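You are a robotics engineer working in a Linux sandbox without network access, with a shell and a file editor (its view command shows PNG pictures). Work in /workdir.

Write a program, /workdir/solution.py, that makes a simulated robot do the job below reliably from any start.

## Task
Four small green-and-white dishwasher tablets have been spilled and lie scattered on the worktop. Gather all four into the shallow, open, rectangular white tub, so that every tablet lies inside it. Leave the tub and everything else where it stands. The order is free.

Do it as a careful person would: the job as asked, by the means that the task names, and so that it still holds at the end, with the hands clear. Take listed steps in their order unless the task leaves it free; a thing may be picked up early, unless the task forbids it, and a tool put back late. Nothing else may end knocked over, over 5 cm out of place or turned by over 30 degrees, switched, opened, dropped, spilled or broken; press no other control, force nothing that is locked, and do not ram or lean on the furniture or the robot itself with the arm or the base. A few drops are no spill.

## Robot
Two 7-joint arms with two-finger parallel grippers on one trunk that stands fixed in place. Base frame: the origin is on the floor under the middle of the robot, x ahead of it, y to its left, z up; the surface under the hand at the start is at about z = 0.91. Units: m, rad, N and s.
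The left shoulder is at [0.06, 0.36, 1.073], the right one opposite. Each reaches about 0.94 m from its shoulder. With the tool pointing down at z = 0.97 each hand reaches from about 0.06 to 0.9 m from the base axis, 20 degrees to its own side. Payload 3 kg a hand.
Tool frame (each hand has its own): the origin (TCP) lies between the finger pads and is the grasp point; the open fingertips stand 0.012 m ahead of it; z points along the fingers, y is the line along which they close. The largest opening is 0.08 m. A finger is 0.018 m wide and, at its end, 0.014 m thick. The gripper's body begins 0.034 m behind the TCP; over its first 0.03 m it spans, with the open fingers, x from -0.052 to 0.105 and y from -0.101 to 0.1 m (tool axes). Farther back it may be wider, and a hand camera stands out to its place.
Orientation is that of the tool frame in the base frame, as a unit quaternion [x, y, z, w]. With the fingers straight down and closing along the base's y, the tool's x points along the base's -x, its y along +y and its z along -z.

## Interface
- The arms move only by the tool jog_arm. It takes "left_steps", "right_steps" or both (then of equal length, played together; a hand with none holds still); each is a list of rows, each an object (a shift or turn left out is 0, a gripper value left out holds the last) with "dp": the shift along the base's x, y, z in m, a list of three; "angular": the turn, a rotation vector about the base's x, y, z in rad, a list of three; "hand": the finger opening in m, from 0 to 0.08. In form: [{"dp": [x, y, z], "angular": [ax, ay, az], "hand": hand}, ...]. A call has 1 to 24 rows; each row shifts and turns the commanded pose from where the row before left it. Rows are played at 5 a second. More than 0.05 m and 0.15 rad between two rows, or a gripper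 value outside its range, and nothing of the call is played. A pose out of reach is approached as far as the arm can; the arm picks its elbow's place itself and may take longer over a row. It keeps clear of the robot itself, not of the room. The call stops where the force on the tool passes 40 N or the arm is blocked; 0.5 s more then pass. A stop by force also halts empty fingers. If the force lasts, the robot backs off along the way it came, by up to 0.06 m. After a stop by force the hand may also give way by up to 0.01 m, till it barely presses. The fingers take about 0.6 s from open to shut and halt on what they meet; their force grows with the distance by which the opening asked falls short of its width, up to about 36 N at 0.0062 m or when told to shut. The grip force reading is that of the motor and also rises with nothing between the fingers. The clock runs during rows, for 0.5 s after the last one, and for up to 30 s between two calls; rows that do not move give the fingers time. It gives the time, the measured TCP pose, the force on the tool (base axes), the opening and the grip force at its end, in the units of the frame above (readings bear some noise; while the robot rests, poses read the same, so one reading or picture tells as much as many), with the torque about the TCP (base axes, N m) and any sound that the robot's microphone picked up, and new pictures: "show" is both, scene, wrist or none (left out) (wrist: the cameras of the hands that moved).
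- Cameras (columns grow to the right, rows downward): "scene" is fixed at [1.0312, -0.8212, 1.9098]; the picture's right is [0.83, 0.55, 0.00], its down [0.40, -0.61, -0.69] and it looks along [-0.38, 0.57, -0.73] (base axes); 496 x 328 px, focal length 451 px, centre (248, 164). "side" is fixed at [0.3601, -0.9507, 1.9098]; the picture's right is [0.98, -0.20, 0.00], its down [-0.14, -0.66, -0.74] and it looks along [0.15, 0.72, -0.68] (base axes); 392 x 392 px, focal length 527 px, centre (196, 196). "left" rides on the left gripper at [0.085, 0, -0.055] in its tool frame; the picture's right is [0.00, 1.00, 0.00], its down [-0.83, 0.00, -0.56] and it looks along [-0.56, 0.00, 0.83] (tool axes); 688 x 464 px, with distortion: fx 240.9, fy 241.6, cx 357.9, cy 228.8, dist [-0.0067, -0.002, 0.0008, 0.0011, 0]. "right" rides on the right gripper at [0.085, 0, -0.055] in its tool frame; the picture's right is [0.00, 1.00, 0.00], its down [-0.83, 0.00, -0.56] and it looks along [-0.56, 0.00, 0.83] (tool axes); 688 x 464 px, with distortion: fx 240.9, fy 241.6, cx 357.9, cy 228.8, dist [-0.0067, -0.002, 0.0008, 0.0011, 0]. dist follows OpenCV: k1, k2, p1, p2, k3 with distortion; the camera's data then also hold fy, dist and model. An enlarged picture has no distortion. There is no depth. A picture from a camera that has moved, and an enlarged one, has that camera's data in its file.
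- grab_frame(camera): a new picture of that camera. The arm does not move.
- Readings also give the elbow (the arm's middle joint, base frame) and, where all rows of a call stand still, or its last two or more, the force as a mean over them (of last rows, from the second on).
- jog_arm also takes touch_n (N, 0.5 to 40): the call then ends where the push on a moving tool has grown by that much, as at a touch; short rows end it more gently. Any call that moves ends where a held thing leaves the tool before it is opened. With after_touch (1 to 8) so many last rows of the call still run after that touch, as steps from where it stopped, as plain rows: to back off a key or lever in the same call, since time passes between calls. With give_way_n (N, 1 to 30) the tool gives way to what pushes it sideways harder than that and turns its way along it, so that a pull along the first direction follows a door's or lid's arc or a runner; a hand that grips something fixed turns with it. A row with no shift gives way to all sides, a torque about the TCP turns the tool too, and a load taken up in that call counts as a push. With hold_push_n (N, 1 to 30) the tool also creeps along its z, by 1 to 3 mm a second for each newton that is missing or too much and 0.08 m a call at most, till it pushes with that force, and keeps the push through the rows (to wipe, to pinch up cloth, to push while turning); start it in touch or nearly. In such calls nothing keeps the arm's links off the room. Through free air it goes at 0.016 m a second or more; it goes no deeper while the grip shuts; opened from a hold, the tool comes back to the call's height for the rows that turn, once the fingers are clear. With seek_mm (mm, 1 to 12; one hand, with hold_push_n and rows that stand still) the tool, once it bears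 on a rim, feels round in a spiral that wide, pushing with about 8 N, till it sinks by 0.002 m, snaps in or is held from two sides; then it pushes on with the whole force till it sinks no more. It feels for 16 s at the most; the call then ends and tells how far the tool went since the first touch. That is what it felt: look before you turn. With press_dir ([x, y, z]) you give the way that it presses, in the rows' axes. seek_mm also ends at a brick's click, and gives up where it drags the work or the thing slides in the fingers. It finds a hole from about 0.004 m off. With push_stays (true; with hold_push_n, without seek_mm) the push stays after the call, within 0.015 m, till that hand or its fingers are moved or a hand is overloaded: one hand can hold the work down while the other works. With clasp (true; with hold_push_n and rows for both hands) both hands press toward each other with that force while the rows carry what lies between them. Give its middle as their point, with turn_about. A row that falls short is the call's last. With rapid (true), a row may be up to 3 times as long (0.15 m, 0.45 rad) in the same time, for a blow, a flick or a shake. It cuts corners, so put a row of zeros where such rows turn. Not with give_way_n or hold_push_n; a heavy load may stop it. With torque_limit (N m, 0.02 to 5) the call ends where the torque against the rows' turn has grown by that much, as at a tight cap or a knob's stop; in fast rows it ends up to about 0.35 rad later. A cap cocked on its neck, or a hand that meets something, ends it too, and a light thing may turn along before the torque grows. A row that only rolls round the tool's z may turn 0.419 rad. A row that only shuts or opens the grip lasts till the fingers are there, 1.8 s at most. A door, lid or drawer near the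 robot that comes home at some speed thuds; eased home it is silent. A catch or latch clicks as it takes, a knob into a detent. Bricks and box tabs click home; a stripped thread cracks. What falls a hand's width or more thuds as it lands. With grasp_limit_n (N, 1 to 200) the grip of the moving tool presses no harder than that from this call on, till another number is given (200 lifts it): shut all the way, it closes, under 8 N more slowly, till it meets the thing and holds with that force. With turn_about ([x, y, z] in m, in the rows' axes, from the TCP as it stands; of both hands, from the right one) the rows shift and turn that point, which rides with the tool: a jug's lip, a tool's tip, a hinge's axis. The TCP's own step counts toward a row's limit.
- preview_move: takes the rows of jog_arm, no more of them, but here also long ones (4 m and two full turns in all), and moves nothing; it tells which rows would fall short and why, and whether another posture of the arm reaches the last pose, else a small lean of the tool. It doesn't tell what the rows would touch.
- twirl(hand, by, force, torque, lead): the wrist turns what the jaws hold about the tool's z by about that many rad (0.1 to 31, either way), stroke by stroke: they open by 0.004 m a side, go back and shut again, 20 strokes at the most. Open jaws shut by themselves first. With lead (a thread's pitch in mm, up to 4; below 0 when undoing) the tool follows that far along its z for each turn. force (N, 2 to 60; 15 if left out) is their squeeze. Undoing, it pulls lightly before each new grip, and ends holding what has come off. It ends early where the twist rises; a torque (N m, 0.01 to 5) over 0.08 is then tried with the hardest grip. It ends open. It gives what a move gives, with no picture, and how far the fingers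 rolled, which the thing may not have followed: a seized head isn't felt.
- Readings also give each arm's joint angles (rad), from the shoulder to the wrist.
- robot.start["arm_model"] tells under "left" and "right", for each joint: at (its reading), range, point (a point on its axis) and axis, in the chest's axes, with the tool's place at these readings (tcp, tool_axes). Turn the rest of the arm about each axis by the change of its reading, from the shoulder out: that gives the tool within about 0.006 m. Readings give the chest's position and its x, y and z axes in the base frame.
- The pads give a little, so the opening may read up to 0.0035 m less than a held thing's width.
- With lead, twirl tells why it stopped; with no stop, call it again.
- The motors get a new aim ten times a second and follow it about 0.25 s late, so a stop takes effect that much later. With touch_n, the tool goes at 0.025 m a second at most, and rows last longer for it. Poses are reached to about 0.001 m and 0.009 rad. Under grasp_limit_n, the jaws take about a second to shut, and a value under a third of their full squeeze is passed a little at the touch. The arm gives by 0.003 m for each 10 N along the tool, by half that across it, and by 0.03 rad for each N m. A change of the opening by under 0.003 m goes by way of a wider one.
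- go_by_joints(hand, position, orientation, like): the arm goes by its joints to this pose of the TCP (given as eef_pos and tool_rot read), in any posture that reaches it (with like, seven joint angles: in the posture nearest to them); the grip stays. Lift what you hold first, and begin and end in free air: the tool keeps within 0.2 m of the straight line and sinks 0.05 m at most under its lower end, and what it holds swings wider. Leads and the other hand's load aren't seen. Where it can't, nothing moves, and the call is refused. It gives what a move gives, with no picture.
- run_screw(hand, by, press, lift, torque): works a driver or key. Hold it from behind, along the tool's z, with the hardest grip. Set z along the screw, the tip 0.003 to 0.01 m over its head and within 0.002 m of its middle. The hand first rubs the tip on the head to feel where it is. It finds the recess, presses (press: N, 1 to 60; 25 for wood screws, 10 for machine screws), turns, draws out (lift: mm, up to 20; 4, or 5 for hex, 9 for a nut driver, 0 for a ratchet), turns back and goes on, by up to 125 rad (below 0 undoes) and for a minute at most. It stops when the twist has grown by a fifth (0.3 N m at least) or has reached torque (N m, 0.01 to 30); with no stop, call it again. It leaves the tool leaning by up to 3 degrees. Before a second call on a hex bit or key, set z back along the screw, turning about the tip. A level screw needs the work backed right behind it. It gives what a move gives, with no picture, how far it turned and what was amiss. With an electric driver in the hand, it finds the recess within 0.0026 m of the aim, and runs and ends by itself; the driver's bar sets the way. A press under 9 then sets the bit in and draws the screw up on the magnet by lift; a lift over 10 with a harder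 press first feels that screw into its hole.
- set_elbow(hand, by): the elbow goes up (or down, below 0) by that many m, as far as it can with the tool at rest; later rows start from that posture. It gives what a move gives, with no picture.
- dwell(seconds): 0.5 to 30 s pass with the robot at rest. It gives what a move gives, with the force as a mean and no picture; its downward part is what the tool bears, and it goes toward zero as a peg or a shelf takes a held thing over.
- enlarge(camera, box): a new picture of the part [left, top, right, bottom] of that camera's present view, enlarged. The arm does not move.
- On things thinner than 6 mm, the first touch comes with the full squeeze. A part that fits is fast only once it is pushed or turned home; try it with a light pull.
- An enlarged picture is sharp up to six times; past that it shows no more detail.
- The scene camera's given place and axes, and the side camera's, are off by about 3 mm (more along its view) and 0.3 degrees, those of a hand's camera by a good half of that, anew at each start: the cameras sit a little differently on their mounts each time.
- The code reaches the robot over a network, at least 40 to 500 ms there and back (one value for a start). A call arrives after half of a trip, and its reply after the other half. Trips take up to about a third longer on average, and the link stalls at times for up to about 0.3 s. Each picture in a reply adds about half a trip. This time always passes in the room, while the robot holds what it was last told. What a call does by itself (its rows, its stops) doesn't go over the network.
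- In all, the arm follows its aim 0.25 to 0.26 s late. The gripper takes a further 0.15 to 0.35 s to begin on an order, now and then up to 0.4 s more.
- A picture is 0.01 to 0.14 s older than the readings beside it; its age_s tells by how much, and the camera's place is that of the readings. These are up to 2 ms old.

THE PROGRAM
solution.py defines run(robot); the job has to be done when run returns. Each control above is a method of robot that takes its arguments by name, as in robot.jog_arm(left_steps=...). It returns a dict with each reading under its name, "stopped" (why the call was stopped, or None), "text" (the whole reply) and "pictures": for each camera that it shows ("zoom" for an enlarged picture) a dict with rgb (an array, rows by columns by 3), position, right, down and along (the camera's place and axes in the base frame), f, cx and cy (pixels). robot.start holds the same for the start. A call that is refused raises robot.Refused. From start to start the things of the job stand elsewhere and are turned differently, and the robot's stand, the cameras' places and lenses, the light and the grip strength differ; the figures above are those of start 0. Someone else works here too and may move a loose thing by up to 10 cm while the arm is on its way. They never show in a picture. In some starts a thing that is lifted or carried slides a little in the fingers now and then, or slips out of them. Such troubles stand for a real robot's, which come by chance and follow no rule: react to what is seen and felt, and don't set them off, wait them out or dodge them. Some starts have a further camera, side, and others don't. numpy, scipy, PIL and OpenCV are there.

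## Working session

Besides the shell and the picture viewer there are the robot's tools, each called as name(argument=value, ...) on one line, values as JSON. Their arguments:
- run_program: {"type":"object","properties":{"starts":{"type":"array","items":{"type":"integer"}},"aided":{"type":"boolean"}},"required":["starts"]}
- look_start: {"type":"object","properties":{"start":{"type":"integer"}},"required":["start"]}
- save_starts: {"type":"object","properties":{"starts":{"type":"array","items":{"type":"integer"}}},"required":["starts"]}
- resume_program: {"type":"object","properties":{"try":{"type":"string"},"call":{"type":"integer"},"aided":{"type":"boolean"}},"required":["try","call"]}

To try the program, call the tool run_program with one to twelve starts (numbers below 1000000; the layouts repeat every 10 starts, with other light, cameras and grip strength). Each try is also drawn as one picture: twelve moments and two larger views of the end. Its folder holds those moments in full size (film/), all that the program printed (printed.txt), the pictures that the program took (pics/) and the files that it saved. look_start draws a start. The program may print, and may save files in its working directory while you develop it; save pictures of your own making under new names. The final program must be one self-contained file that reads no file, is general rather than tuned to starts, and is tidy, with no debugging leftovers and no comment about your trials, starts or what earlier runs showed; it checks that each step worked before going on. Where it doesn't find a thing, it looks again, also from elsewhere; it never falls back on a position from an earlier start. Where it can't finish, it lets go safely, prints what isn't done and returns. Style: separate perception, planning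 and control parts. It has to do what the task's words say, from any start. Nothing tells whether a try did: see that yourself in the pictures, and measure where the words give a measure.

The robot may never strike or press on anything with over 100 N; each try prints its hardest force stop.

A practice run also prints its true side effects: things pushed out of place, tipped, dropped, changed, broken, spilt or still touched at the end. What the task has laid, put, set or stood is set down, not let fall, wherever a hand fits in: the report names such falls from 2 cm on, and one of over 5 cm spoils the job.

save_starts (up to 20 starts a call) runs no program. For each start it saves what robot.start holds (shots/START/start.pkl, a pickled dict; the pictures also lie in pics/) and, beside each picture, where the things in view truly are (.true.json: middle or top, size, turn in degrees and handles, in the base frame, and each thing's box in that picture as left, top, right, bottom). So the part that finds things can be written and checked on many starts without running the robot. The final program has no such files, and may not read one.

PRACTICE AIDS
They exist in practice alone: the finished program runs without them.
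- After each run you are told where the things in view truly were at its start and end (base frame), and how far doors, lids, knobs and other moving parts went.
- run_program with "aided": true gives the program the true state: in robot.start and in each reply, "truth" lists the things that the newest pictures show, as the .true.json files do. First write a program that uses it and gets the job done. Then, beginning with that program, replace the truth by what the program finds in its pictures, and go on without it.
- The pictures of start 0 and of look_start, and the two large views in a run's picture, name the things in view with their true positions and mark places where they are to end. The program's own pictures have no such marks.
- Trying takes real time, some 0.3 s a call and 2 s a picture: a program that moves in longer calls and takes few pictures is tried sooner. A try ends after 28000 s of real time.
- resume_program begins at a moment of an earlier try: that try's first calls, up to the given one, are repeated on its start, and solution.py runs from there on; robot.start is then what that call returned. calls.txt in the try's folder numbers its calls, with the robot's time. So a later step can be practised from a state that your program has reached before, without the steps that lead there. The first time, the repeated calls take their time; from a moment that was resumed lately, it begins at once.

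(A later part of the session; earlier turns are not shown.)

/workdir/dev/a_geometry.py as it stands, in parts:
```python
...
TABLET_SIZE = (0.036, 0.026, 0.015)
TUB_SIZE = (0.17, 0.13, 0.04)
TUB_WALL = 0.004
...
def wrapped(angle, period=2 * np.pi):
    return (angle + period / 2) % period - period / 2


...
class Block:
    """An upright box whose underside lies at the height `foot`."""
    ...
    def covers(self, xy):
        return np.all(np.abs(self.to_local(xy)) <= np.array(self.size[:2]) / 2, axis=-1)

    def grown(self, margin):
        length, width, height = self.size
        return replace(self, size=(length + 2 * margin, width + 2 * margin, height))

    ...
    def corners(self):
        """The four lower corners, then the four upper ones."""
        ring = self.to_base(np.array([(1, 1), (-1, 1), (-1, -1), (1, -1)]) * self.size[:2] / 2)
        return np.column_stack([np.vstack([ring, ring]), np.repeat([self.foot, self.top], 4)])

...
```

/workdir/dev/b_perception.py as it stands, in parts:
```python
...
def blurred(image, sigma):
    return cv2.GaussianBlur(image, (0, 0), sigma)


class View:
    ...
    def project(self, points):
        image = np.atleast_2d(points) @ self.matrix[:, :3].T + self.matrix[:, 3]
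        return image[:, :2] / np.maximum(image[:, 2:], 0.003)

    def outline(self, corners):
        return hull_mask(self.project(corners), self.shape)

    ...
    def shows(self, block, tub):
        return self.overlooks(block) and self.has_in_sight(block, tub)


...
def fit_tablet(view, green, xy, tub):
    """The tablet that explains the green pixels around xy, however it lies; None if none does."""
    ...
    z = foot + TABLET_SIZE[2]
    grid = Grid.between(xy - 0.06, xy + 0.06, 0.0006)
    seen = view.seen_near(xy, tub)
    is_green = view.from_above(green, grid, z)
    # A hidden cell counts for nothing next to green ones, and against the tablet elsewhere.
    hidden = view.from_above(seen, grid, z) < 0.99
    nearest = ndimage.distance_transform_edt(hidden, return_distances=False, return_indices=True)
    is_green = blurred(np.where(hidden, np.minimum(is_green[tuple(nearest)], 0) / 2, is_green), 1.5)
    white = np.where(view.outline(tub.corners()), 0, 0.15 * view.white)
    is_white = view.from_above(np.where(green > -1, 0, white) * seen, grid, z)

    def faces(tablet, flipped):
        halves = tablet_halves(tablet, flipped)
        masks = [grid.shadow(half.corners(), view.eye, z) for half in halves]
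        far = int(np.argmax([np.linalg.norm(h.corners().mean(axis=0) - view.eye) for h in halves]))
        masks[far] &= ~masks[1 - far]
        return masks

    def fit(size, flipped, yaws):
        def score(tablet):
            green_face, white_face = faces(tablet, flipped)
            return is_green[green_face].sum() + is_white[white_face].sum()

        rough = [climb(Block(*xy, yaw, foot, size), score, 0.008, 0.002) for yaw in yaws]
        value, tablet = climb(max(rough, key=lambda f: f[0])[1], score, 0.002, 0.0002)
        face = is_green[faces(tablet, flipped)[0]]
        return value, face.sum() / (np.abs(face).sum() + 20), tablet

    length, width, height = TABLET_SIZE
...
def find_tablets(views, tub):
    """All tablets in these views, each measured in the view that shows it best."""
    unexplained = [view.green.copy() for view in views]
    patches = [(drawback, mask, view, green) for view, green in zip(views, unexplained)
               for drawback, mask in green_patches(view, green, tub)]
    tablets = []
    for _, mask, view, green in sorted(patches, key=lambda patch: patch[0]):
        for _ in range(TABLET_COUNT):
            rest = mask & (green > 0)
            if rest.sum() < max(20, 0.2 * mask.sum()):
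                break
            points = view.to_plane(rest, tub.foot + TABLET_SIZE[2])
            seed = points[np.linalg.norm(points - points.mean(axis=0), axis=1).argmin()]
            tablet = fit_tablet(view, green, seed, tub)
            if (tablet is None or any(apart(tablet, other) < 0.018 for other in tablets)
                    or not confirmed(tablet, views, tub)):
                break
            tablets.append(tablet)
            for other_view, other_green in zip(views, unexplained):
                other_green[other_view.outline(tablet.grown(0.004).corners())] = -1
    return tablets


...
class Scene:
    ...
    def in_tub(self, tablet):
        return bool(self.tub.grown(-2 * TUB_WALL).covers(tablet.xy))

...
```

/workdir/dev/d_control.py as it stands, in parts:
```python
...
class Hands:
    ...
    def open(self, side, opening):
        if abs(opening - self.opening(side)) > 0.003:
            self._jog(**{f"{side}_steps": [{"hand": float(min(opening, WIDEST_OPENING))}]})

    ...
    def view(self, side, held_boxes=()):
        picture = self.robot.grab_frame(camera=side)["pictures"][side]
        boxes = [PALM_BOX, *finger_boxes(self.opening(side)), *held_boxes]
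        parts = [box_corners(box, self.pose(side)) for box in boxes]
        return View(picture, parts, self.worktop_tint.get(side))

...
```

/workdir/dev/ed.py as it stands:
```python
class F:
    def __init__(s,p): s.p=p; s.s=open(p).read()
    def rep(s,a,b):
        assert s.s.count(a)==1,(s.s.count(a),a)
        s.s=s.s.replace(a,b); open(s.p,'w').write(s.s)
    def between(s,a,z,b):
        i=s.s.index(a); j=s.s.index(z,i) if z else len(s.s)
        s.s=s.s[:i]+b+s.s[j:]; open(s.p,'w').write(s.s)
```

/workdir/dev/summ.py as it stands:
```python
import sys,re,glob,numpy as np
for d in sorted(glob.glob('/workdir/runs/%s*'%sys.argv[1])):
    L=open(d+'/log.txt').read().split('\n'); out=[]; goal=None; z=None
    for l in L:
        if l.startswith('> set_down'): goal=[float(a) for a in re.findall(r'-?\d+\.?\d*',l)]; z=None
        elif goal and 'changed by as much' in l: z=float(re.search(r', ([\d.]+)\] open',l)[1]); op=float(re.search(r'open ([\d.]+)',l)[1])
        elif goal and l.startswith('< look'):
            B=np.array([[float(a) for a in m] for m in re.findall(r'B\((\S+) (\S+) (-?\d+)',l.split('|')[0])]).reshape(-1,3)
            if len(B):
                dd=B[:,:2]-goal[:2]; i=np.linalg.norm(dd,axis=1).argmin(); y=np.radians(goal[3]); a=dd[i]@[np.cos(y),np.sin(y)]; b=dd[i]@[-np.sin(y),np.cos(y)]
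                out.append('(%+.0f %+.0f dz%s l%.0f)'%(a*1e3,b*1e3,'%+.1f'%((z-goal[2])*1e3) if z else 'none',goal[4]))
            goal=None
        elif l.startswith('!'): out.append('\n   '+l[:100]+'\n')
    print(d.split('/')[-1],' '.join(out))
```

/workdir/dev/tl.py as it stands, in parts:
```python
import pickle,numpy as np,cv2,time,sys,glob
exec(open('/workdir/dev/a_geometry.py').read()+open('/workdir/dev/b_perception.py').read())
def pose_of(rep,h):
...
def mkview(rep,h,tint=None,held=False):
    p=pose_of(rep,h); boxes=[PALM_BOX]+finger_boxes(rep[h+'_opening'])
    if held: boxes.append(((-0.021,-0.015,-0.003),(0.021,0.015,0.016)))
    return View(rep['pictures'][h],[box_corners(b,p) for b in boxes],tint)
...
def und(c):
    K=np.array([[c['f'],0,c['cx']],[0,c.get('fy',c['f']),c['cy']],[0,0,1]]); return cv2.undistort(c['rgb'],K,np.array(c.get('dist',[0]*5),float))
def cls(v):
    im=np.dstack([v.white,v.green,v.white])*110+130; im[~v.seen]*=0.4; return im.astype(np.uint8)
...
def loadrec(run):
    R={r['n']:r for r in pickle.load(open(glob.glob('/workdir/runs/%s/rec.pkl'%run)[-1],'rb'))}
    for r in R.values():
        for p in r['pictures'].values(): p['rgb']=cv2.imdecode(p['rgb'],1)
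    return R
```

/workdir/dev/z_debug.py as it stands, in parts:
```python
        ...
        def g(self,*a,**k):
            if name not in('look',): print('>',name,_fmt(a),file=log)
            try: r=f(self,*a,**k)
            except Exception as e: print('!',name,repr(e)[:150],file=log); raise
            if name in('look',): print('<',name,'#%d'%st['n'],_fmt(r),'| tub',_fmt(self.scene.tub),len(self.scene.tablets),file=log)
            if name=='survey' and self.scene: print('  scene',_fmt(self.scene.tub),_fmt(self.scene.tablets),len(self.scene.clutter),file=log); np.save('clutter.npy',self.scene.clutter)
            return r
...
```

run_program(starts=[130,241,352,463,574,685,796,907,1018,1129])

```text
start 130: the program ran to its end; ended at 247 s after 117 calls; force stops 0; side effects: none; picture: runs/007_start130/film.png
truly, at the start (base frame, m): dishwasher tablet middle [0.804, -0.283, 0.917], turned -134.0 degrees; tablet tub middle [0.773, 0.059, 0.93], turned 114.0 degrees; dishwasher tablet middle [0.516, -0.255, 0.917], turned -99.0 degrees; dishwasher tablet middle [0.617, 0.076, 0.917], turned -176.0 degrees; dishwasher tablet middle [0.449, -0.055, 0.917], turned 50.0 degrees; tumbler middle [0.685, 0.215, 0.956], turned -90.0 degrees; mug middle [0.688, 0.325, 0.965], turned -150.0 degrees
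truly, at the end (base frame, m): dishwasher tablet middle [0.755, 0.008, 0.921], turned -65.0 degrees; tablet tub middle [0.773, 0.059, 0.93], turned 114.0 degrees; dishwasher tablet middle [0.776, 0.065, 0.921], turned -155.0 degrees; dishwasher tablet middle [0.82, 0.085, 0.921], turned -155.0 degrees; dishwasher tablet middle [0.73, 0.036, 0.921], turned 24.0 degrees; measuring jug middle [0.725, 0.485, 0.982], turned -130.0 degrees; mug middle [0.688, 0.325, 0.965], turned -150.0 degrees; tumbler middle [0.685, 0.215, 0.956], turned -90.0 degrees
truly, parts that move: kettle switch turns from 0 (shut) to 14 (open) degrees: 0 at the start, 0 to 0 on the way, 0 at the end; dial turns from 0 (shut) to 355 (open) degrees: 0 at the start, 0 to 0 on the way, 0 at the end; kettle lid turns from 0 (shut) to 82 (open) degrees: -0 at the start, -0 to -0 on the way, -0 at the end; spray bottle trigger turns from 0 (shut) to 20 (open) degrees: -0 at the start, -0 to -0 on the way, -0 at the end; wide unit top drawer slides from 0 (shut) to 420 (open) mm: 0 at the start, 0 to 0 on the way, 0 at the end; wide unit middle drawer slides from 0 (shut) to 420 (open) mm: 0 at the start, 0 to 0 on the way, 0 at the end
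Trying again: a tablet is no longer where it was seen.
All 4 tablets lie in the tub.

start 241: the program ran to its end; ended at 202 s after 106 calls; force stops 0; side effects: none; picture: runs/007_start241/film.png
truly, at the start (base frame, m): dishwasher tablet middle [0.607, -0.313, 0.917], turned 165.0 degrees; tablet tub middle [0.673, -0.026, 0.93], turned -177.0 degrees; dishwasher tablet middle [0.653, -0.256, 0.917], turned 44.0 degrees; dishwasher tablet middle [0.392, -0.129, 0.917], turned -139.0 degrees; dishwasher tablet middle [0.391, 0.254, 0.917], turned -150.0 degrees; tumbler middle [0.635, 0.165, 0.956], turned -90.0 degrees; mug middle [0.638, 0.275, 0.965], turned -150.0 degrees; cereal bowl middle [0.79, 0.26, 0.944], turned -90.0 degrees; measuring jug middle [0.675, 0.435, 0.982], turned -130.0 degrees
truly, at the end (base frame, m): dishwasher tablet middle [0.642, -0.03, 0.921], turned -178.0 degrees; tablet tub middle [0.673, -0.026, 0.93], turned -177.0 degrees; dishwasher tablet middle [0.67, 0.029, 0.921], turned 93.0 degrees; dishwasher tablet middle [0.703, -0.027, 0.921], turned -177.0 degrees; dishwasher tablet middle [0.675, -0.081, 0.921], turned 92.0 degrees; measuring jug middle [0.675, 0.435, 0.982], turned -130.0 degrees; mug middle [0.638, 0.275, 0.965], turned -150.0 degrees; dial middle [0.748, 0.56, 0.958], turned to 0.0 degrees (shut 0.0, open 355.0); tumbler middle [0.635, 0.165, 0.956], turned -90.0 degrees; kitchen timer middle [0.748, 0.56, 0.927], turned -90.0 degrees
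truly, parts that move: dial turns from 0 (shut) to 355 (open) degrees: 0 at the start, 0 to 0 on the way, 0 at the end; kettle switch turns from 0 (shut) to 14 (open) degrees: 0 at the start, 0 to 0 on the way, 0 at the end; kettle lid turns from 0 (shut) to 82 (open) degrees: -0 at the start, -0 to -0 on the way, -0 at the end; spray bottle trigger turns from 0 (shut) to 20 (open) degrees: -0 at the start, -0 to -0 on the way, -0 at the end; wide unit top drawer slides from 0 (shut) to 420 (open) mm: 0 at the start, 0 to 0 on the way, 0 at the end; soap pump slides from 0 (shut) to 13 (open) mm: -0 at the start, -0 to -0 on the way, -0 at the end
All 4 tablets lie in the tub.

start 352: the program ran to its end; ended at 166 s after 103 calls; force stops 0; side effects: none; picture: runs/007_start352/film.png
truly, at the start (base frame, m): dishwasher tablet middle [0.612, -0.291, 0.917], turned -101.0 degrees; tablet tub middle [0.699, 0.019, 0.93], turned 107.0 degrees; dishwasher tablet middle [0.387, 0.007, 0.917], turned -70.0 degrees; dishwasher tablet middle [0.503, 0.02, 0.917], turned -147.0 degrees; dishwasher tablet middle [0.42, 0.112, 0.917], turned -28.0 degrees; mug middle [0.638, 0.275, 0.965], turned -150.0 degrees; tumbler middle [0.635, 0.165, 0.956], turned -90.0 degrees; measuring jug middle [0.675, 0.435, 0.982], turned -130.0 degrees; cereal bowl middle [0.79, 0.26, 0.944], turned -90.0 degrees; teaspoon middle [0.788, 0.425, 0.917], turned -86.0 degrees; kettle switch middle [0.834, 0.432, 0.948], turned to 0.0 degrees (shut 0.0, open 14.0); dial middle [0.748, 0.56, 0.958], turned to 0.0 degrees (shut 0.0, open 355.0)
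truly, at the end (base frame, m): dishwasher tablet middle [0.69, 0.05, 0.921], turned -73.0 degrees; tablet tub middle [0.699, 0.019, 0.93], turned 107.0 degrees; dishwasher tablet middle [0.694, -0.014, 0.921], turned -73.0 degrees; dishwasher tablet middle [0.644, 0.002, 0.921], turned -163.0 degrees; dishwasher tablet middle [0.745, 0.033, 0.921], turned 17.0 degrees; measuring jug middle [0.675, 0.435, 0.982], turned -130.0 degrees; mug middle [0.638, 0.275, 0.965], turned -150.0 degrees; dial middle [0.748, 0.56, 0.958], turned to 0.0 degrees (shut 0.0, open 355.0); tumbler middle [0.635, 0.165, 0.956], turned -90.0 degrees; kitchen timer middle [0.748, 0.56, 0.927], turned -90.0 degrees
truly, parts that move: kettle switch turns from 0 (shut) to 14 (open) degrees: 0 at the start, 0 to 0 on the way, 0 at the end; dial turns from 0 (shut) to 355 (open) degrees: 0 at the start, 0 to 0 on the way, 0 at the end; kettle lid turns from 0 (shut) to 82 (open) degrees: -0 at the start, -0 to -0 on the way, -0 at the end; spray bottle trigger turns from 0 (shut) to 20 (open) degrees: -0 at the start, -0 to -0 on the way, -0 at the end; wide unit top drawer slides from 0 (shut) to 420 (open) mm: 0 at the start, 0 to 0 on the way, 0 at the end; wide unit middle drawer slides from 0 (shut) to 420 (open) mm: 0 at the start, 0 to 0 on the way, 0 at the end
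All 4 tablets lie in the tub.

start 463: the program ran to its end; ended at 199 s after 101 calls; force stops 0; side effects: none; picture: runs/007_start463/film.png
truly, at the start (base frame, m): dishwasher tablet middle [0.777, -0.274, 0.917], turned 124.0 degrees; tablet tub middle [0.631, -0.058, 0.93], turned -163.0 degrees; dishwasher tablet middle [0.606, -0.285, 0.917], turned 11.0 degrees; dishwasher tablet middle [0.392, 0.091, 0.917], turned -174.0 degrees; dishwasher tablet middle [0.424, 0.211, 0.917], turned 156.0 degrees; mug middle [0.688, 0.325, 0.965], turned -150.0 degrees; tumbler middle [0.685, 0.215, 0.956], turned -90.0 degrees; cereal bowl middle [0.84, 0.31, 0.944], turned -90.0 degrees; measuring jug middle [0.725, 0.485, 0.982], turned -130.0 degrees; teaspoon middle [0.838, 0.475, 0.917], turned -86.0 degrees; spray bottle trigger middle [1.052, 0.249, 1.135], turned to -0.0 degrees (shut 0.0, open 20.0); kettle switch middle [0.883, 0.483, 0.948], turned to 0.0 degrees (shut 0.0, open 14.0); dish brush middle [0.95, 0.18, 0.93], turned -84.0 degrees; kettle lid middle [0.981, 0.535, 1.125], turned to -0.0 degrees (shut 0.0, open 82.0)
truly, at the end (base frame, m): dishwasher tablet middle [0.615, -0.01, 0.921], turned 122.0 degrees; tablet tub middle [0.631, -0.058, 0.93], turned -163.0 degrees; dishwasher tablet middle [0.647, -0.109, 0.921], turned -58.0 degrees; dishwasher tablet middle [0.601, -0.069, 0.921], turned -163.0 degrees; dishwasher tablet middle [0.658, -0.051, 0.921], turned -164.0 degrees; measuring jug middle [0.725, 0.485, 0.982], turned -130.0 degrees; mug middle [0.688, 0.325, 0.965], turned -150.0 degrees; tumbler middle [0.685, 0.215, 0.956], turned -90.0 degrees
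truly, parts that move: spray bottle trigger turns from 0 (shut) to 20 (open) degrees: -0 at the start, -0 to -0 on the way, -0 at the end; kettle switch turns from 0 (shut) to 14 (open) degrees: 0 at the start, 0 to 0 on the way, 0 at the end; kettle lid turns from 0 (shut) to 82 (open) degrees: -0 at the start, -0 to -0 on the way, -0 at the end; dial turns from 0 (shut) to 355 (open) degrees: 0 at the start, 0 to 0 on the way, 0 at the end; wide unit top drawer slides from 0 (shut) to 420 (open) mm: 0 at the start, 0 to 0 on the way, 0 at the end
All 4 tablets lie in the tub.

start 574: the program ran to its end; ended at 172 s after 107 calls; force stops 0; side effects: none; picture: runs/007_start574/film.png
truly, at the start (base frame, m): dishwasher tablet middle [0.618, -0.076, 0.917], turned 156.0 degrees; tablet tub middle [0.759, 0.028, 0.93], turned 138.0 degrees; dishwasher tablet middle [0.712, -0.187, 0.917], turned -78.0 degrees; dishwasher tablet middle [0.529, 0.059, 0.917], turned 64.0 degrees; dishwasher tablet middle [0.405, 0.263, 0.917], turned -80.0 degrees; tumbler middle [0.685, 0.215, 0.956], turned -90.0 degrees; mug middle [0.688, 0.325, 0.965], turned -150.0 degrees; cereal bowl middle [0.84, 0.31, 0.944], turned -90.0 degrees; measuring jug middle [0.725, 0.485, 0.982], turned -130.0 degrees; teaspoon middle [0.838, 0.475, 0.917], turned -86.0 degrees; dish brush middle [0.95, 0.18, 0.93], turned -84.0 degrees
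truly, at the end (base frame, m): dishwasher tablet middle [0.783, 0.063, 0.921], turned -148.0 degrees; tablet tub middle [0.76, 0.028, 0.93], turned 138.0 degrees; dishwasher tablet middle [0.722, -0.012, 0.921], turned -43.0 degrees; dishwasher tablet middle [0.761, 0.006, 0.921], turned 48.0 degrees; dishwasher tablet middle [0.735, 0.048, 0.921], turned -42.0 degrees; measuring jug middle [0.725, 0.485, 0.982], turned -130.0 degrees; mug middle [0.688, 0.325, 0.965], turned -150.0 degrees; tumbler middle [0.685, 0.215, 0.956], turned -90.0 degrees
truly, parts that move: dial turns from 0 (shut) to 355 (open) degrees: 0 at the start, 0 to 0 on the way, 0 at the end; kettle switch turns from 0 (shut) to 14 (open) degrees: 0 at the start, 0 to 0 on the way, 0 at the end; kettle lid turns from 0 (shut) to 82 (open) degrees: -0 at the start, -0 to -0 on the way, -0 at the end; spray bottle trigger turns from 0 (shut) to 20 (open) degrees: -0 at the start, -0 to -0 on the way, -0 at the end; wide unit top drawer slides from 0 (shut) to 420 (open) mm: 0 at the start, 0 to 0 on the way, 0 at the end; wide unit middle drawer slides from 0 (shut) to 420 (open) mm: 0 at the start, 0 to 0 on the way, 0 at the end
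All 4 tablets lie in the tub.

start 685: the program ran to its end; ended at 178 s after 102 calls; force stops 0; side effects: none; picture: runs/007_start685/film.png
truly, at the start (base frame, m): dishwasher tablet middle [0.778, -0.175, 0.917], turned -105.0 degrees; tablet tub middle [0.67, -0.076, 0.93], turned -172.0 degrees; dishwasher tablet middle [0.546, -0.212, 0.917], turned 92.0 degrees; dishwasher tablet middle [0.487, -0.147, 0.917], turned -11.0 degrees; dishwasher tablet middle [0.506, -0.082, 0.917], turned 66.0 degrees; tumbler middle [0.635, 0.165, 0.956], turned -90.0 degrees; mug middle [0.638, 0.275, 0.965], turned -150.0 degrees; mug middle [0.651, -0.451, 0.772], turned 29.0 degrees; spray head middle [0.77, -0.797, 1.159], slid to -0.0 (shut 0.0, open 0.07); cereal bowl middle [0.79, 0.26, 0.944], turned -90.0 degrees; wooden cup middle [0.642, -0.54, 0.751], turned -70.0 degrees; mug middle [0.746, -0.567, 0.772], turned -49.0 degrees; short glass middle [0.727, -0.458, 0.754], turned -60.0 degrees
truly, at the end (base frame, m): dishwasher tablet middle [0.635, -0.086, 0.921], turned -81.0 degrees; tablet tub middle [0.67, -0.076, 0.93], turned -172.0 degrees; dishwasher tablet middle [0.654, -0.022, 0.921], turned 98.0 degrees; dishwasher tablet middle [0.703, -0.076, 0.921], turned 8.0 degrees; dishwasher tablet middle [0.673, -0.126, 0.921], turned 98.0 degrees; measuring jug middle [0.675, 0.435, 0.982], turned -130.0 degrees; mug middle [0.638, 0.275, 0.965], turned -150.0 degrees; dial middle [0.748, 0.56, 0.958], turned to 0.0 degrees (shut 0.0, open 355.0); kitchen timer middle [0.748, 0.56, 0.927], turned -90.0 degrees; tumbler middle [0.635, 0.165, 0.956], turned -90.0 degrees
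truly, parts that move: spray head slides from 0 (shut) to 70 (open) mm: -0 at the start, -0 to -0 on the way, -0 at the end; dial turns from 0 (shut) to 355 (open) degrees: 0 at the start, 0 to 0 on the way, 0 at the end; kettle switch turns from 0 (shut) to 14 (open) degrees: 0 at the start, 0 to 0 on the way, 0 at the end; kettle lid turns from 0 (shut) to 82 (open) degrees: -0 at the start, -0 to -0 on the way, -0 at the end; spray bottle trigger turns from 0 (shut) to 20 (open) degrees: -0 at the start, -0 to -0 on the way, -0 at the end; wide unit top drawer slides from 0 (shut) to 420 (open) mm: 0 at the start, 0 to 0 on the way, 0 at the end
All 4 tablets lie in the tub.

start 796: the program ran to its end; ended at 195 s after 106 calls; force stops 0; side effects: none; picture: runs/007_start796/film.png
truly, at the start (base frame, m): dishwasher tablet middle [0.797, -0.049, 0.917], turned -177.0 degrees; tablet tub middle [0.586, 0.025, 0.93], turned 68.0 degrees; dishwasher tablet middle [0.497, -0.228, 0.917], turned 54.0 degrees; dishwasher tablet middle [0.414, 0.302, 0.917], turned -22.0 degrees; dishwasher tablet middle [0.362, -0.016, 0.917], turned -80.0 degrees; tumbler middle [0.635, 0.265, 0.956], turned -90.0 degrees; mug middle [0.638, 0.375, 0.965], turned -150.0 degrees; cereal bowl middle [0.79, 0.36, 0.944], turned -90.0 degrees; spray bottle trigger middle [1.003, 0.299, 1.135], turned to -0.0 degrees (shut 0.0, open 20.0)
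truly, at the end (base frame, m): dishwasher tablet middle [0.54, 0.044, 0.921], turned 158.0 degrees; tablet tub middle [0.586, 0.025, 0.93], turned 68.0 degrees; dishwasher tablet middle [0.567, -0.006, 0.921], turned 67.0 degrees; dishwasher tablet middle [0.634, 0.004, 0.921], turned -22.0 degrees; dishwasher tablet middle [0.591, 0.057, 0.921], turned -113.0 degrees; mug middle [0.638, 0.375, 0.965], turned -150.0 degrees; measuring jug middle [0.675, 0.535, 0.982], turned -130.0 degrees; tumbler middle [0.635, 0.265, 0.956], turned -90.0 degrees
truly, parts that move: spray bottle trigger turns from 0 (shut) to 20 (open) degrees: -0 at the start, -0 to -0 on the way, -0 at the end; kettle switch turns from 0 (shut) to 14 (open) degrees: 0 at the start, 0 to 0 on the way, 0 at the end; dial turns from 0 (shut) to 355 (open) degrees: 0 at the start, 0 to 0 on the way, 0 at the end; kettle lid turns from 0 (shut) to 82 (open) degrees: -0 at the start, -0 to -0 on the way, -0 at the end; soap pump slides from 0 (shut) to 13 (open) mm: -0 at the start, -0 to -0 on the way, -0 at the end; spray head slides from 0 (shut) to 70 (open) mm: -0 at the start, -0 to -0 on the way, -0 at the end; spray boost button slides from 0 (shut) to 2 (open) mm: -0 at the start, -0 to -0 on the way, -0 at the end; wide unit top drawer slides from 0 (shut) to 420 (open) mm: 0 at the start, 0 to 0 on the way, 0 at the end
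All 4 tablets lie in the tub.

start 907: the program ran to its end; ended at 174 s after 106 calls; force stops 0; side effects: none; picture: runs/007_start907/film.png
truly, at the start (base frame, m): dishwasher tablet middle [0.745, -0.308, 0.917], turned -14.0 degrees; tablet tub middle [0.687, 0.046, 0.93], turned 77.0 degrees; dishwasher tablet middle [0.729, -0.152, 0.917], turned -117.0 degrees; dishwasher tablet middle [0.537, 0.155, 0.917], turned -171.0 degrees; dishwasher tablet middle [0.567, 0.297, 0.917], turned 136.0 degrees; tumbler middle [0.685, 0.215, 0.956], turned -90.0 degrees; mug middle [0.688, 0.325, 0.965], turned -150.0 degrees; measuring jug middle [0.725, 0.485, 0.982], turned -130.0 degrees; cereal bowl middle [0.84, 0.31, 0.944], turned -90.0 degrees
truly, at the end (base frame, m): dishwasher tablet middle [0.686, 0.078, 0.921], turned 77.0 degrees; tablet tub middle [0.687, 0.046, 0.93], turned 77.0 degrees; dishwasher tablet middle [0.685, 0.008, 0.921], turned -103.0 degrees; dishwasher tablet middle [0.734, 0.035, 0.921], turned 166.0 degrees; dishwasher tablet middle [0.641, 0.047, 0.921], turned 167.0 degrees; measuring jug middle [0.725, 0.485, 0.982], turned -130.0 degrees; mug middle [0.688, 0.325, 0.965], turned -150.0 degrees; tumbler middle [0.685, 0.215, 0.956], turned -90.0 degrees
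truly, parts that move: dial turns from 0 (shut) to 355 (open) degrees: 0 at the start, 0 to 0 on the way, 0 at the end; kettle switch turns from 0 (shut) to 14 (open) degrees: 0 at the start, 0 to 0 on the way, 0 at the end; kettle lid turns from 0 (shut) to 82 (open) degrees: -0 at the start, -0 to -0 on the way, -0 at the end; spray bottle trigger turns from 0 (shut) to 20 (open) degrees: -0 at the start, -0 to -0 on the way, -0 at the end; wide unit top drawer slides from 0 (shut) to 420 (open) mm: 0 at the start, 0 to 0 on the way, 0 at the end; wide unit middle drawer slides from 0 (shut) to 420 (open) mm: 0 at the start, 0 to 0 on the way, 0 at the end; soap pump slides from 0 (shut) to 13 (open) mm: -0 at the start, -0 to -0 on the way, -0 at the end
All 4 tablets lie in the tub.

start 1018: the program ran to its end; ended at 174 s after 104 calls; force stops 0; side effects: none; picture: runs/007_start1018/film.png
truly, at the start (base frame, m): dishwasher tablet middle [0.608, -0.296, 0.917], turned 144.0 degrees; tablet tub middle [0.771, 0.014, 0.93], turned -51.0 degrees; dishwasher tablet middle [0.524, -0.149, 0.917], turned -143.0 degrees; dishwasher tablet middle [0.484, 0.0, 0.917], turned -171.0 degrees; dishwasher tablet middle [0.405, -0.002, 0.917], turned -85.0 degrees; tumbler middle [0.685, 0.215, 0.956], turned -90.0 degrees; mug middle [0.688, 0.325, 0.965], turned -150.0 degrees; cereal bowl middle [0.84, 0.31, 0.944], turned -90.0 degrees; wide unit top drawer middle [0.596, 0.092, 0.729], slid to 0.0 (shut 0.0, open 0.42)
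truly, at the end (base frame, m): dishwasher tablet middle [0.8, 0.042, 0.921], turned -65.0 degrees; tablet tub middle [0.771, 0.014, 0.93], turned -51.0 degrees; dishwasher tablet middle [0.733, -0.017, 0.921], turned -141.0 degrees; dishwasher tablet middle [0.787, -0.025, 0.921], turned 141.0 degrees; dishwasher tablet middle [0.765, 0.03, 0.921], turned -95.0 degrees; measuring jug middle [0.725, 0.485, 0.982], turned -130.0 degrees; mug middle [0.688, 0.325, 0.965], turned -150.0 degrees; tumbler middle [0.685, 0.215, 0.956], turned -90.0 degrees
truly, parts that move: wide unit top drawer slides from 0 (shut) to 420 (open) mm: 0 at the start, 0 to 0 on the way, 0 at the end; kettle switch turns from 0 (shut) to 14 (open) degrees: 0 at the start, 0 to 0 on the way, 0 at the end; dial turns from 0 (shut) to 355 (open) degrees: 0 at the start, 0 to 0 on the way, 0 at the end; kettle lid turns from 0 (shut) to 82 (open) degrees: -0 at the start, -0 to -0 on the way, -0 at the end
All 4 tablets lie in the tub.

start 1129: the program ran to its end; ended at 177 s after 101 calls; force stops 0; side effects: none; picture: runs/007_start1129/film.png
truly, at the start (base frame, m): dishwasher tablet middle [0.796, -0.251, 0.917], turned -178.0 degrees; tablet tub middle [0.664, -0.034, 0.93], turned 177.0 degrees; dishwasher tablet middle [0.726, -0.209, 0.917], turned -12.0 degrees; dishwasher tablet middle [0.526, -0.07, 0.917], turned -120.0 degrees; dishwasher tablet middle [0.707, 0.11, 0.917], turned 164.0 degrees; tumbler middle [0.685, 0.215, 0.956], turned -90.0 degrees; mug middle [0.688, 0.325, 0.965], turned -150.0 degrees; cereal bowl middle [0.84, 0.31, 0.944], turned -90.0 degrees; measuring jug middle [0.725, 0.485, 0.982], turned -130.0 degrees
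truly, at the end (base frame, m): dishwasher tablet middle [0.633, -0.026, 0.921], turned 177.0 degrees; tablet tub middle [0.664, -0.034, 0.93], turned 177.0 degrees; dishwasher tablet middle [0.7, -0.037, 0.921], turned -3.0 degrees; dishwasher tablet middle [0.66, -0.085, 0.921], turned -92.0 degrees; dishwasher tablet middle [0.664, 0.018, 0.921], turned 177.0 degrees; measuring jug middle [0.725, 0.485, 0.982], turned -130.0 degrees; mug middle [0.688, 0.325, 0.965], turned -150.0 degrees
truly, parts that move: dial turns from 0 (shut) to 355 (open) degrees: 0 at the start, 0 to 0 on the way, 0 at the end; kettle switch turns from 0 (shut) to 14 (open) degrees: 0 at the start, 0 to 0 on the way, 0 at the end; kettle lid turns from 0 (shut) to 82 (open) degrees: -0 at the start, -0 to -0 on the way, -0 at the end; wide unit top drawer slides from 0 (shut) to 420 (open) mm: 0 at the start, 0 to 0 on the way, 0 at the end; soap pump slides from 0 (shut) to 13 (open) mm: -0 at the start, -0 to -0 on the way, -0 at the end; spray bottle trigger turns from 0 (shut) to 20 (open) degrees: -0 at the start, -0 to -0 on the way, -0 at the end
All 4 tablets lie in the tub.
```

```bash
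cd /workdir; python3 dev/summ.py 007; grep -v "^    #" runs/007_start130/log.txt | cut -c1-170
```

```text
007_start1018 (+0 -1 dz+0.3 l0) (+2 -1 dz-0.4 l10) (+3 -9 dz-0.5 l10) (+5 -4 dz+0.4 l-18)
007_start1129 (+1 +1 dz-0.2 l0) (+4 -1 dz+1.4 l0) (+0 +0 dz+0.4 l0) (-0 +2 dz-0.3 l10)
007_start130 (+3 -3 dz-0.4 l0) (+7 -2 dz+2.0 l18) (-4 -1 dz-0.7 l10) (-22 +1 dz+0.4 l10) 
   ! pick Setback('a tablet is no longer where it was seen')

007_start241 (-2 -2 dz+1.5 l0) (-0 -2 dz+0.3 l0) (+2 -0 dz+2.4 l0) (+2 -0 dz+2.4 l0)
007_start352 (-1 -1 dz-0.3 l0) (-1 +0 dz+2.4 l0) (-3 -0 dz+0.1 l0) (-2 +1 dz+0.2 l0)
007_start463 (-2 -0 dz+0.1 l0) (-0 -1 dz+0.1 l0) (+0 -4 dz+0.0 l0) (+1 -2 dz+0.1 l0)
007_start574 (-2 -2 dz+2.5 l0) (+0 +0 dz+0.3 l0) (-2 -1 dz+0.1 l0) (+4 +2 dz-0.3 l0)
007_start685 (+1 -0 dz+0.7 l0) (-1 -2 dz+0.2 l0) (+3 +5 dz-0.6 l0) (+1 -1 dz+0.8 l10)
007_start796 (+1 -1 dz-0.3 l10) (+0 -1 dz+0.4 l0) (+2 -1 dz+0.0 l0) (+0 -3 dz-0.3 l10)
007_start907 (-2 +0 dz-0.1 l0) (+0 -1 dz+0.5 l18) (-2 -0 dz+0.4 l0) (+3 -0 dz+0.0 l0)
> survey []
  scene B(0.775 0.056 24) [B(0.616 0.075 4) B(0.517 -0.258 81) B(0.449 -0.058 51) B(0.804 -0.286 46)] 2052
> pick [B(0.449 -0.058 51) right]
< look #41 [False [B(0.451 -0.057 52) B(0.618 0.073 7)]] | tub B(0.775 0.056 24) 4
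> grip [B(0.451 -0.057 52) P(0.451 -0.057 0.924 y52 l0)]
> place []
< look #47 [True [B(0.619 0.073 0)]] | tub B(0.775 0.056 24) 3
> set_down [P(0.727 0.035 0.931 y24 l0)]
< look #53 [True [B(0.619 0.073 4) B(0.731 0.033 23)]] | tub B(0.774 0.055 25) 4
> pick [B(0.517 -0.258 81) right]
< look #56 [False [B(0.518 -0.256 80)]] | tub B(0.774 0.055 25) 4
> grip [B(0.518 -0.256 80) P(0.518 -0.256 0.924 y80 l0)]
> place []
< look #62 [True [B(0.731 0.033 24)]] | tub B(0.774 0.055 25) 3
> set_down [P(0.770 0.062 0.935 y25 l18)]
< look #67 [True [B(0.731 0.033 25) B(0.777 0.063 26)]] | tub B(0.772 0.055 25) 4
> pick [B(0.619 0.073 4) left]
< look #73 [False [B(0.618 0.075 3) B(0.778 0.065 19) B(0.714 0.028 88 (0.036, 0.015, 0.026))]] | tub B(0.772 0.055 25) 4
> grip [B(0.618 0.075 3) P(0.618 0.075 0.926 y3 l18)]
> place []
< look #81 [True [B(0.776 0.065 24)]] | tub B(0.772 0.055 25) 3
> set_down [P(0.823 0.087 0.934 y25 l10)]
< look #87 [True [B(0.776 0.065 23) B(0.820 0.085 26) B(0.730 0.036 22)]] | tub B(0.773 0.058 25) 4
> pick [B(0.804 -0.286 46) right]
< look #93 [False [B(0.806 -0.285 46)]] | tub B(0.773 0.058 25) 4
> grip [B(0.806 -0.285 46) P(0.806 -0.285 0.924 y46 l0)]
> place []
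< look #100 [True [B(0.821 0.083 23) B(0.777 0.065 21)]] | tub B(0.773 0.058 25) 3
> set_down [P(0.756 0.007 0.932 y115 l10)]
< look #106 [True [B(0.741 0.028 -45) B(0.764 -0.013 28 (0.026, 0.015, 0.036)) B(0.778 0.064 24) B(0.821 0.084 28)]] | tub B(0.774 0.057 26) 4
> pick [B(0.764 -0.013 28 (0.026, 0.015, 0.036)) left]
< look #112 [True [B(0.730 0.036 24) B(0.756 0.008 -66) B(0.777 0.066 27) B(0.822 0.086 25)]] | tub B(0.774 0.057 26) 4
! pick Setback('a tablet is no longer where it was seen')
> recover [a tablet is no longer where it was seen]
< look #115 [True [B(0.730 0.035 22) B(0.756 0.007 -66) B(0.776 0.066 25) B(0.821 0.085 26)]] | tub B(0.773 0.059 24) 4
> withdraw []
```

```bash
cd /workdir && cat >> dev/tl.py <<'EOF'
def recview(R,n,held=False):
    r=R[n]; h=list(r['pictures'])[0]
    if ('tint',h) not in R.setdefault('_',{}): R['_'][('tint',h)]=np.median([mkview(q,h).worktop_tint for k,q in R.items() if k!='_' and k<37 and h in q['pictures']],axis=0)
    return mkview(r,h,R['_'][('tint',h)],held),und(r['pictures'][h])
def drawblocks(im,v,blocks,c=(255,0,0)):
    for t in blocks:
        p=v.project(t.corners()).round().astype(np.int32)
        cv2.polylines(im,[p[4:]],True,c)
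EOF
cat > /tmp/a.py <<'EOF'
exec(open('/workdir/dev/tl.py').read())
ims=[]
R=loadrec('007_start130')
for n,tb in ((106,(0.774,0.057,26)),(73,(0.772,0.055,25))):
    v,a=recview(R,n); b=cls(v)
    tub=Block(tb[0],tb[1],np.radians(tb[2]),0.91,TUB_SIZE)
    T=find_tablets([v],tub)
    for im in (a,b): drawblocks(im,v,T); drawblocks(im,v,[tub],(0,0,255))
    ims.append(np.hstack([a,b]))
cv2.imwrite('/tmp/a.png',np.vstack(ims)[...,::-1])
EOF
python3 /tmp/a.py
```

```text
(no output)
```

View /tmp/a.png

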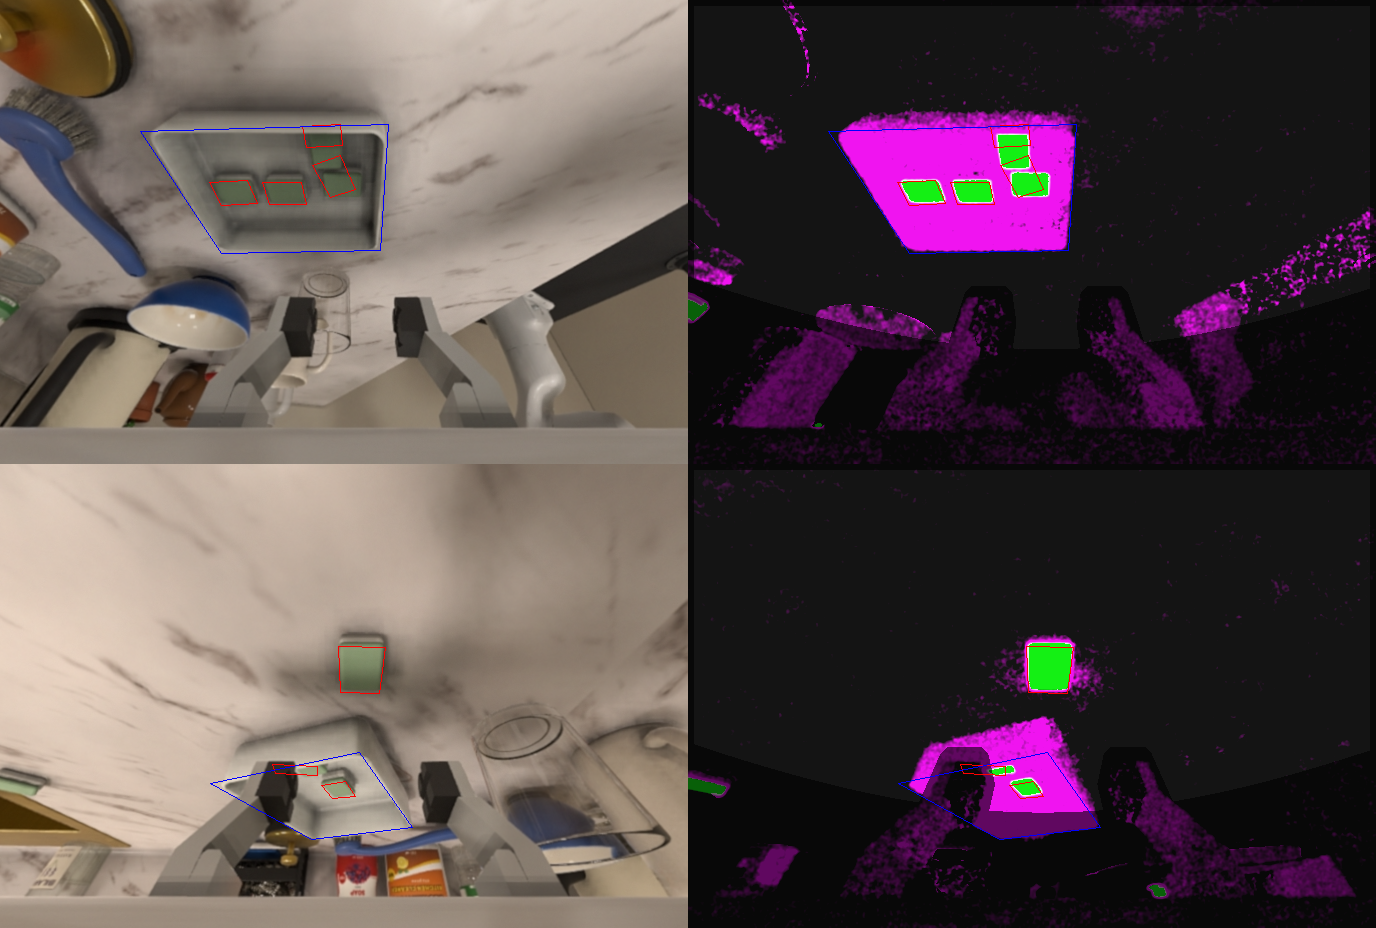

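```bash
cd /workdir && cat > dev/evlooks.py <<'EOF'
exec(open('/workdir/dev/tl.py').read())
import re,json,os
cv2.setNumThreads(1)
def truth(s):
    T={}
    for f in glob.glob('/workdir/shots/%d/pics/*.true.json'%(s%10)):
        J=json.load(open(f)); J=J if isinstance(J,list) else J.get('things',J)
        for t in J:
            if 'tablet' in t['name']: T[(t['name'],tuple(t['centre']))]=t
    return list(T.values())
E=[];t0=time.time()
for d in sorted(sum([glob.glob('/workdir/runs/%s*'%a) for a in sys.argv[1:]],[])):
    run=os.path.basename(d); s=int(run.split('start')[1]); T=truth(s); R=loadrec(run)
    tb=[t for t in T if 'tub' in t['name']][0]
    P=[(*t['centre'][:2],t['yaw']) for t in T if 'tub' not in t['name']]; held=False; placed=0
    for l in open(d+'/log.txt'):
        if l.startswith('> place'): held=True
        if l.startswith('> set_down'): g=[float(a) for a in re.findall(r'-?\d+\.?\d*',l)]; P.append((g[0],g[1],g[3])); held=False; placed+=1; after=True
        if l.startswith('> pick'): after=False
        if l.startswith('< look'):
            n=int(re.search(r'#(\d+)',l)[1]); g=[float(a) for a in re.findall(r'-?\d+\.?\d*',l.split('| tub')[1])]
            tub=Block(g[0],g[1],np.radians(g[2]),0.91,TUB_SIZE)
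            v,_=recview(R,n,held); F=find_tablets([v],tub)
            c=sum(tub.covers(t.xy) for t in F)
            if after and c!=placed: print(run,n,'count',c,placed)
            for t in F:
                p=min(P,key=lambda p:np.hypot(p[0]-t.x,p[1]-t.y)); e=np.hypot(p[0]-t.x,p[1]-t.y)*1e3; a=abs(np.degrees(wrapped(t.yaw-np.radians(p[2]),np.pi/2))); sh=v.shows(t,tub)
                E.append((sh,e,a))
                if (sh and (e>10 or a>12 or t.size!=TABLET_SIZE)) or e>22: print(run,n,sh,'%.0fmm %.0fdeg'%(e,a),'' if t.size==TABLET_SIZE else t.size,'in' if tub.covers(t.xy) else 'out')
E=np.array(E)
for s in (1,0): print(s,(E[:,0]==s).sum(),np.percentile(E[E[:,0]==s][:,1:],[50,90,99,100],axis=0).T.round(1).tolist())
print(time.time()-t0)
EOF
cp dev/b_perception.py /tmp/b_old.py
(OMP_NUM_THREADS=1 python3 dev/evlooks.py 006 007 > /tmp/old.txt 2>&1 &) ; sleep 3
cat > /tmp/e.py <<'EOF'
exec(open('/workdir/dev/ed.py').read())
f=F('/workdir/dev/b_perception.py')
f.rep('''    white = np.where(view.outline(tub.corners()), 0, 0.15 * view.white)
''','''    is_green -= 0.4 * blurred(np.maximum(is_green, 0), 8)  # edges tell touching tablets apart
    white = np.where(view.outline(tub.corners()), 0, 0.1 * view.white)
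''')
f.rep("np.where(green > -1, 0, white)","np.where(view.green > -1, 0, white)")
f.rep("tablet = fit_tablet(view, green, seed, tub)","tablet = fit_tablet(view, np.where(mask | (green <= 0), green, -1), seed, tub)")
f.rep('''        return value, face.sum() / (np.abs(face).sum() + 20), tablet
''','''        likelihood = 1.0 if size == TABLET_SIZE else 0.9
        return likelihood * value, face.sum() / (np.abs(face).sum() + 20), tablet
''')
f.rep("bool(self.tub.grown(-2 * TUB_WALL).covers(tablet.xy))","bool(self.tub.covers(tablet.xy))")
EOF
python3 /tmp/e.py; OMP_NUM_THREADS=1 python3 dev/evlooks.py 006 007; echo OLD; cat /tmp/old.txt
```

```text
006_start24 41 False 35mm 40deg (0.036, 0.015, 0.026) out
006_start26 48 False 25mm 5deg  out
006_start26 62 False 27mm 12deg  out
007_start130 73 False 32mm 30deg (0.026, 0.015, 0.036) in
007_start130 106 True 3mm 8deg (0.036, 0.015, 0.026) in
007_start241 41 False 24mm 4deg  out
007_start574 41 False 27mm 42deg (0.036, 0.015, 0.026) out
007_start574 56 False 36mm 24deg  out
007_start796 77 False 53mm 9deg  in
007_start907 92 False 31mm 13deg  in
1 394 [[2.3, 5.0, 8.3, 9.7], [0.8, 2.2, 4.4, 9.0]]
0 141 [[3.4, 13.2, 35.8, 52.7], [2.5, 10.7, 43.2, 44.5]]
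185.63410687446594
OLD
006_start24 41 False 26mm 28deg  out
006_start24 57 False 26mm 44deg (0.036, 0.015, 0.026) in
006_start26 48 False 25mm 2deg  out
007_start130 106 True 15mm 21deg  in
007_start241 41 False 22mm 7deg  out
007_start352 78 False 37mm 9deg (0.026, 0.015, 0.036) in
007_start574 41 False 34mm 2deg  out
007_start574 56 False 36mm 24deg  out
007_start796 77 False 31mm 10deg  in
1 393 [[2.3, 4.9, 8.7, 15.0], [0.7, 2.0, 3.2, 21.4]]
0 156 [[3.4, 10.6, 35.3, 36.6], [2.1, 8.6, 30.6, 43.7]]
152.0569553375244
```

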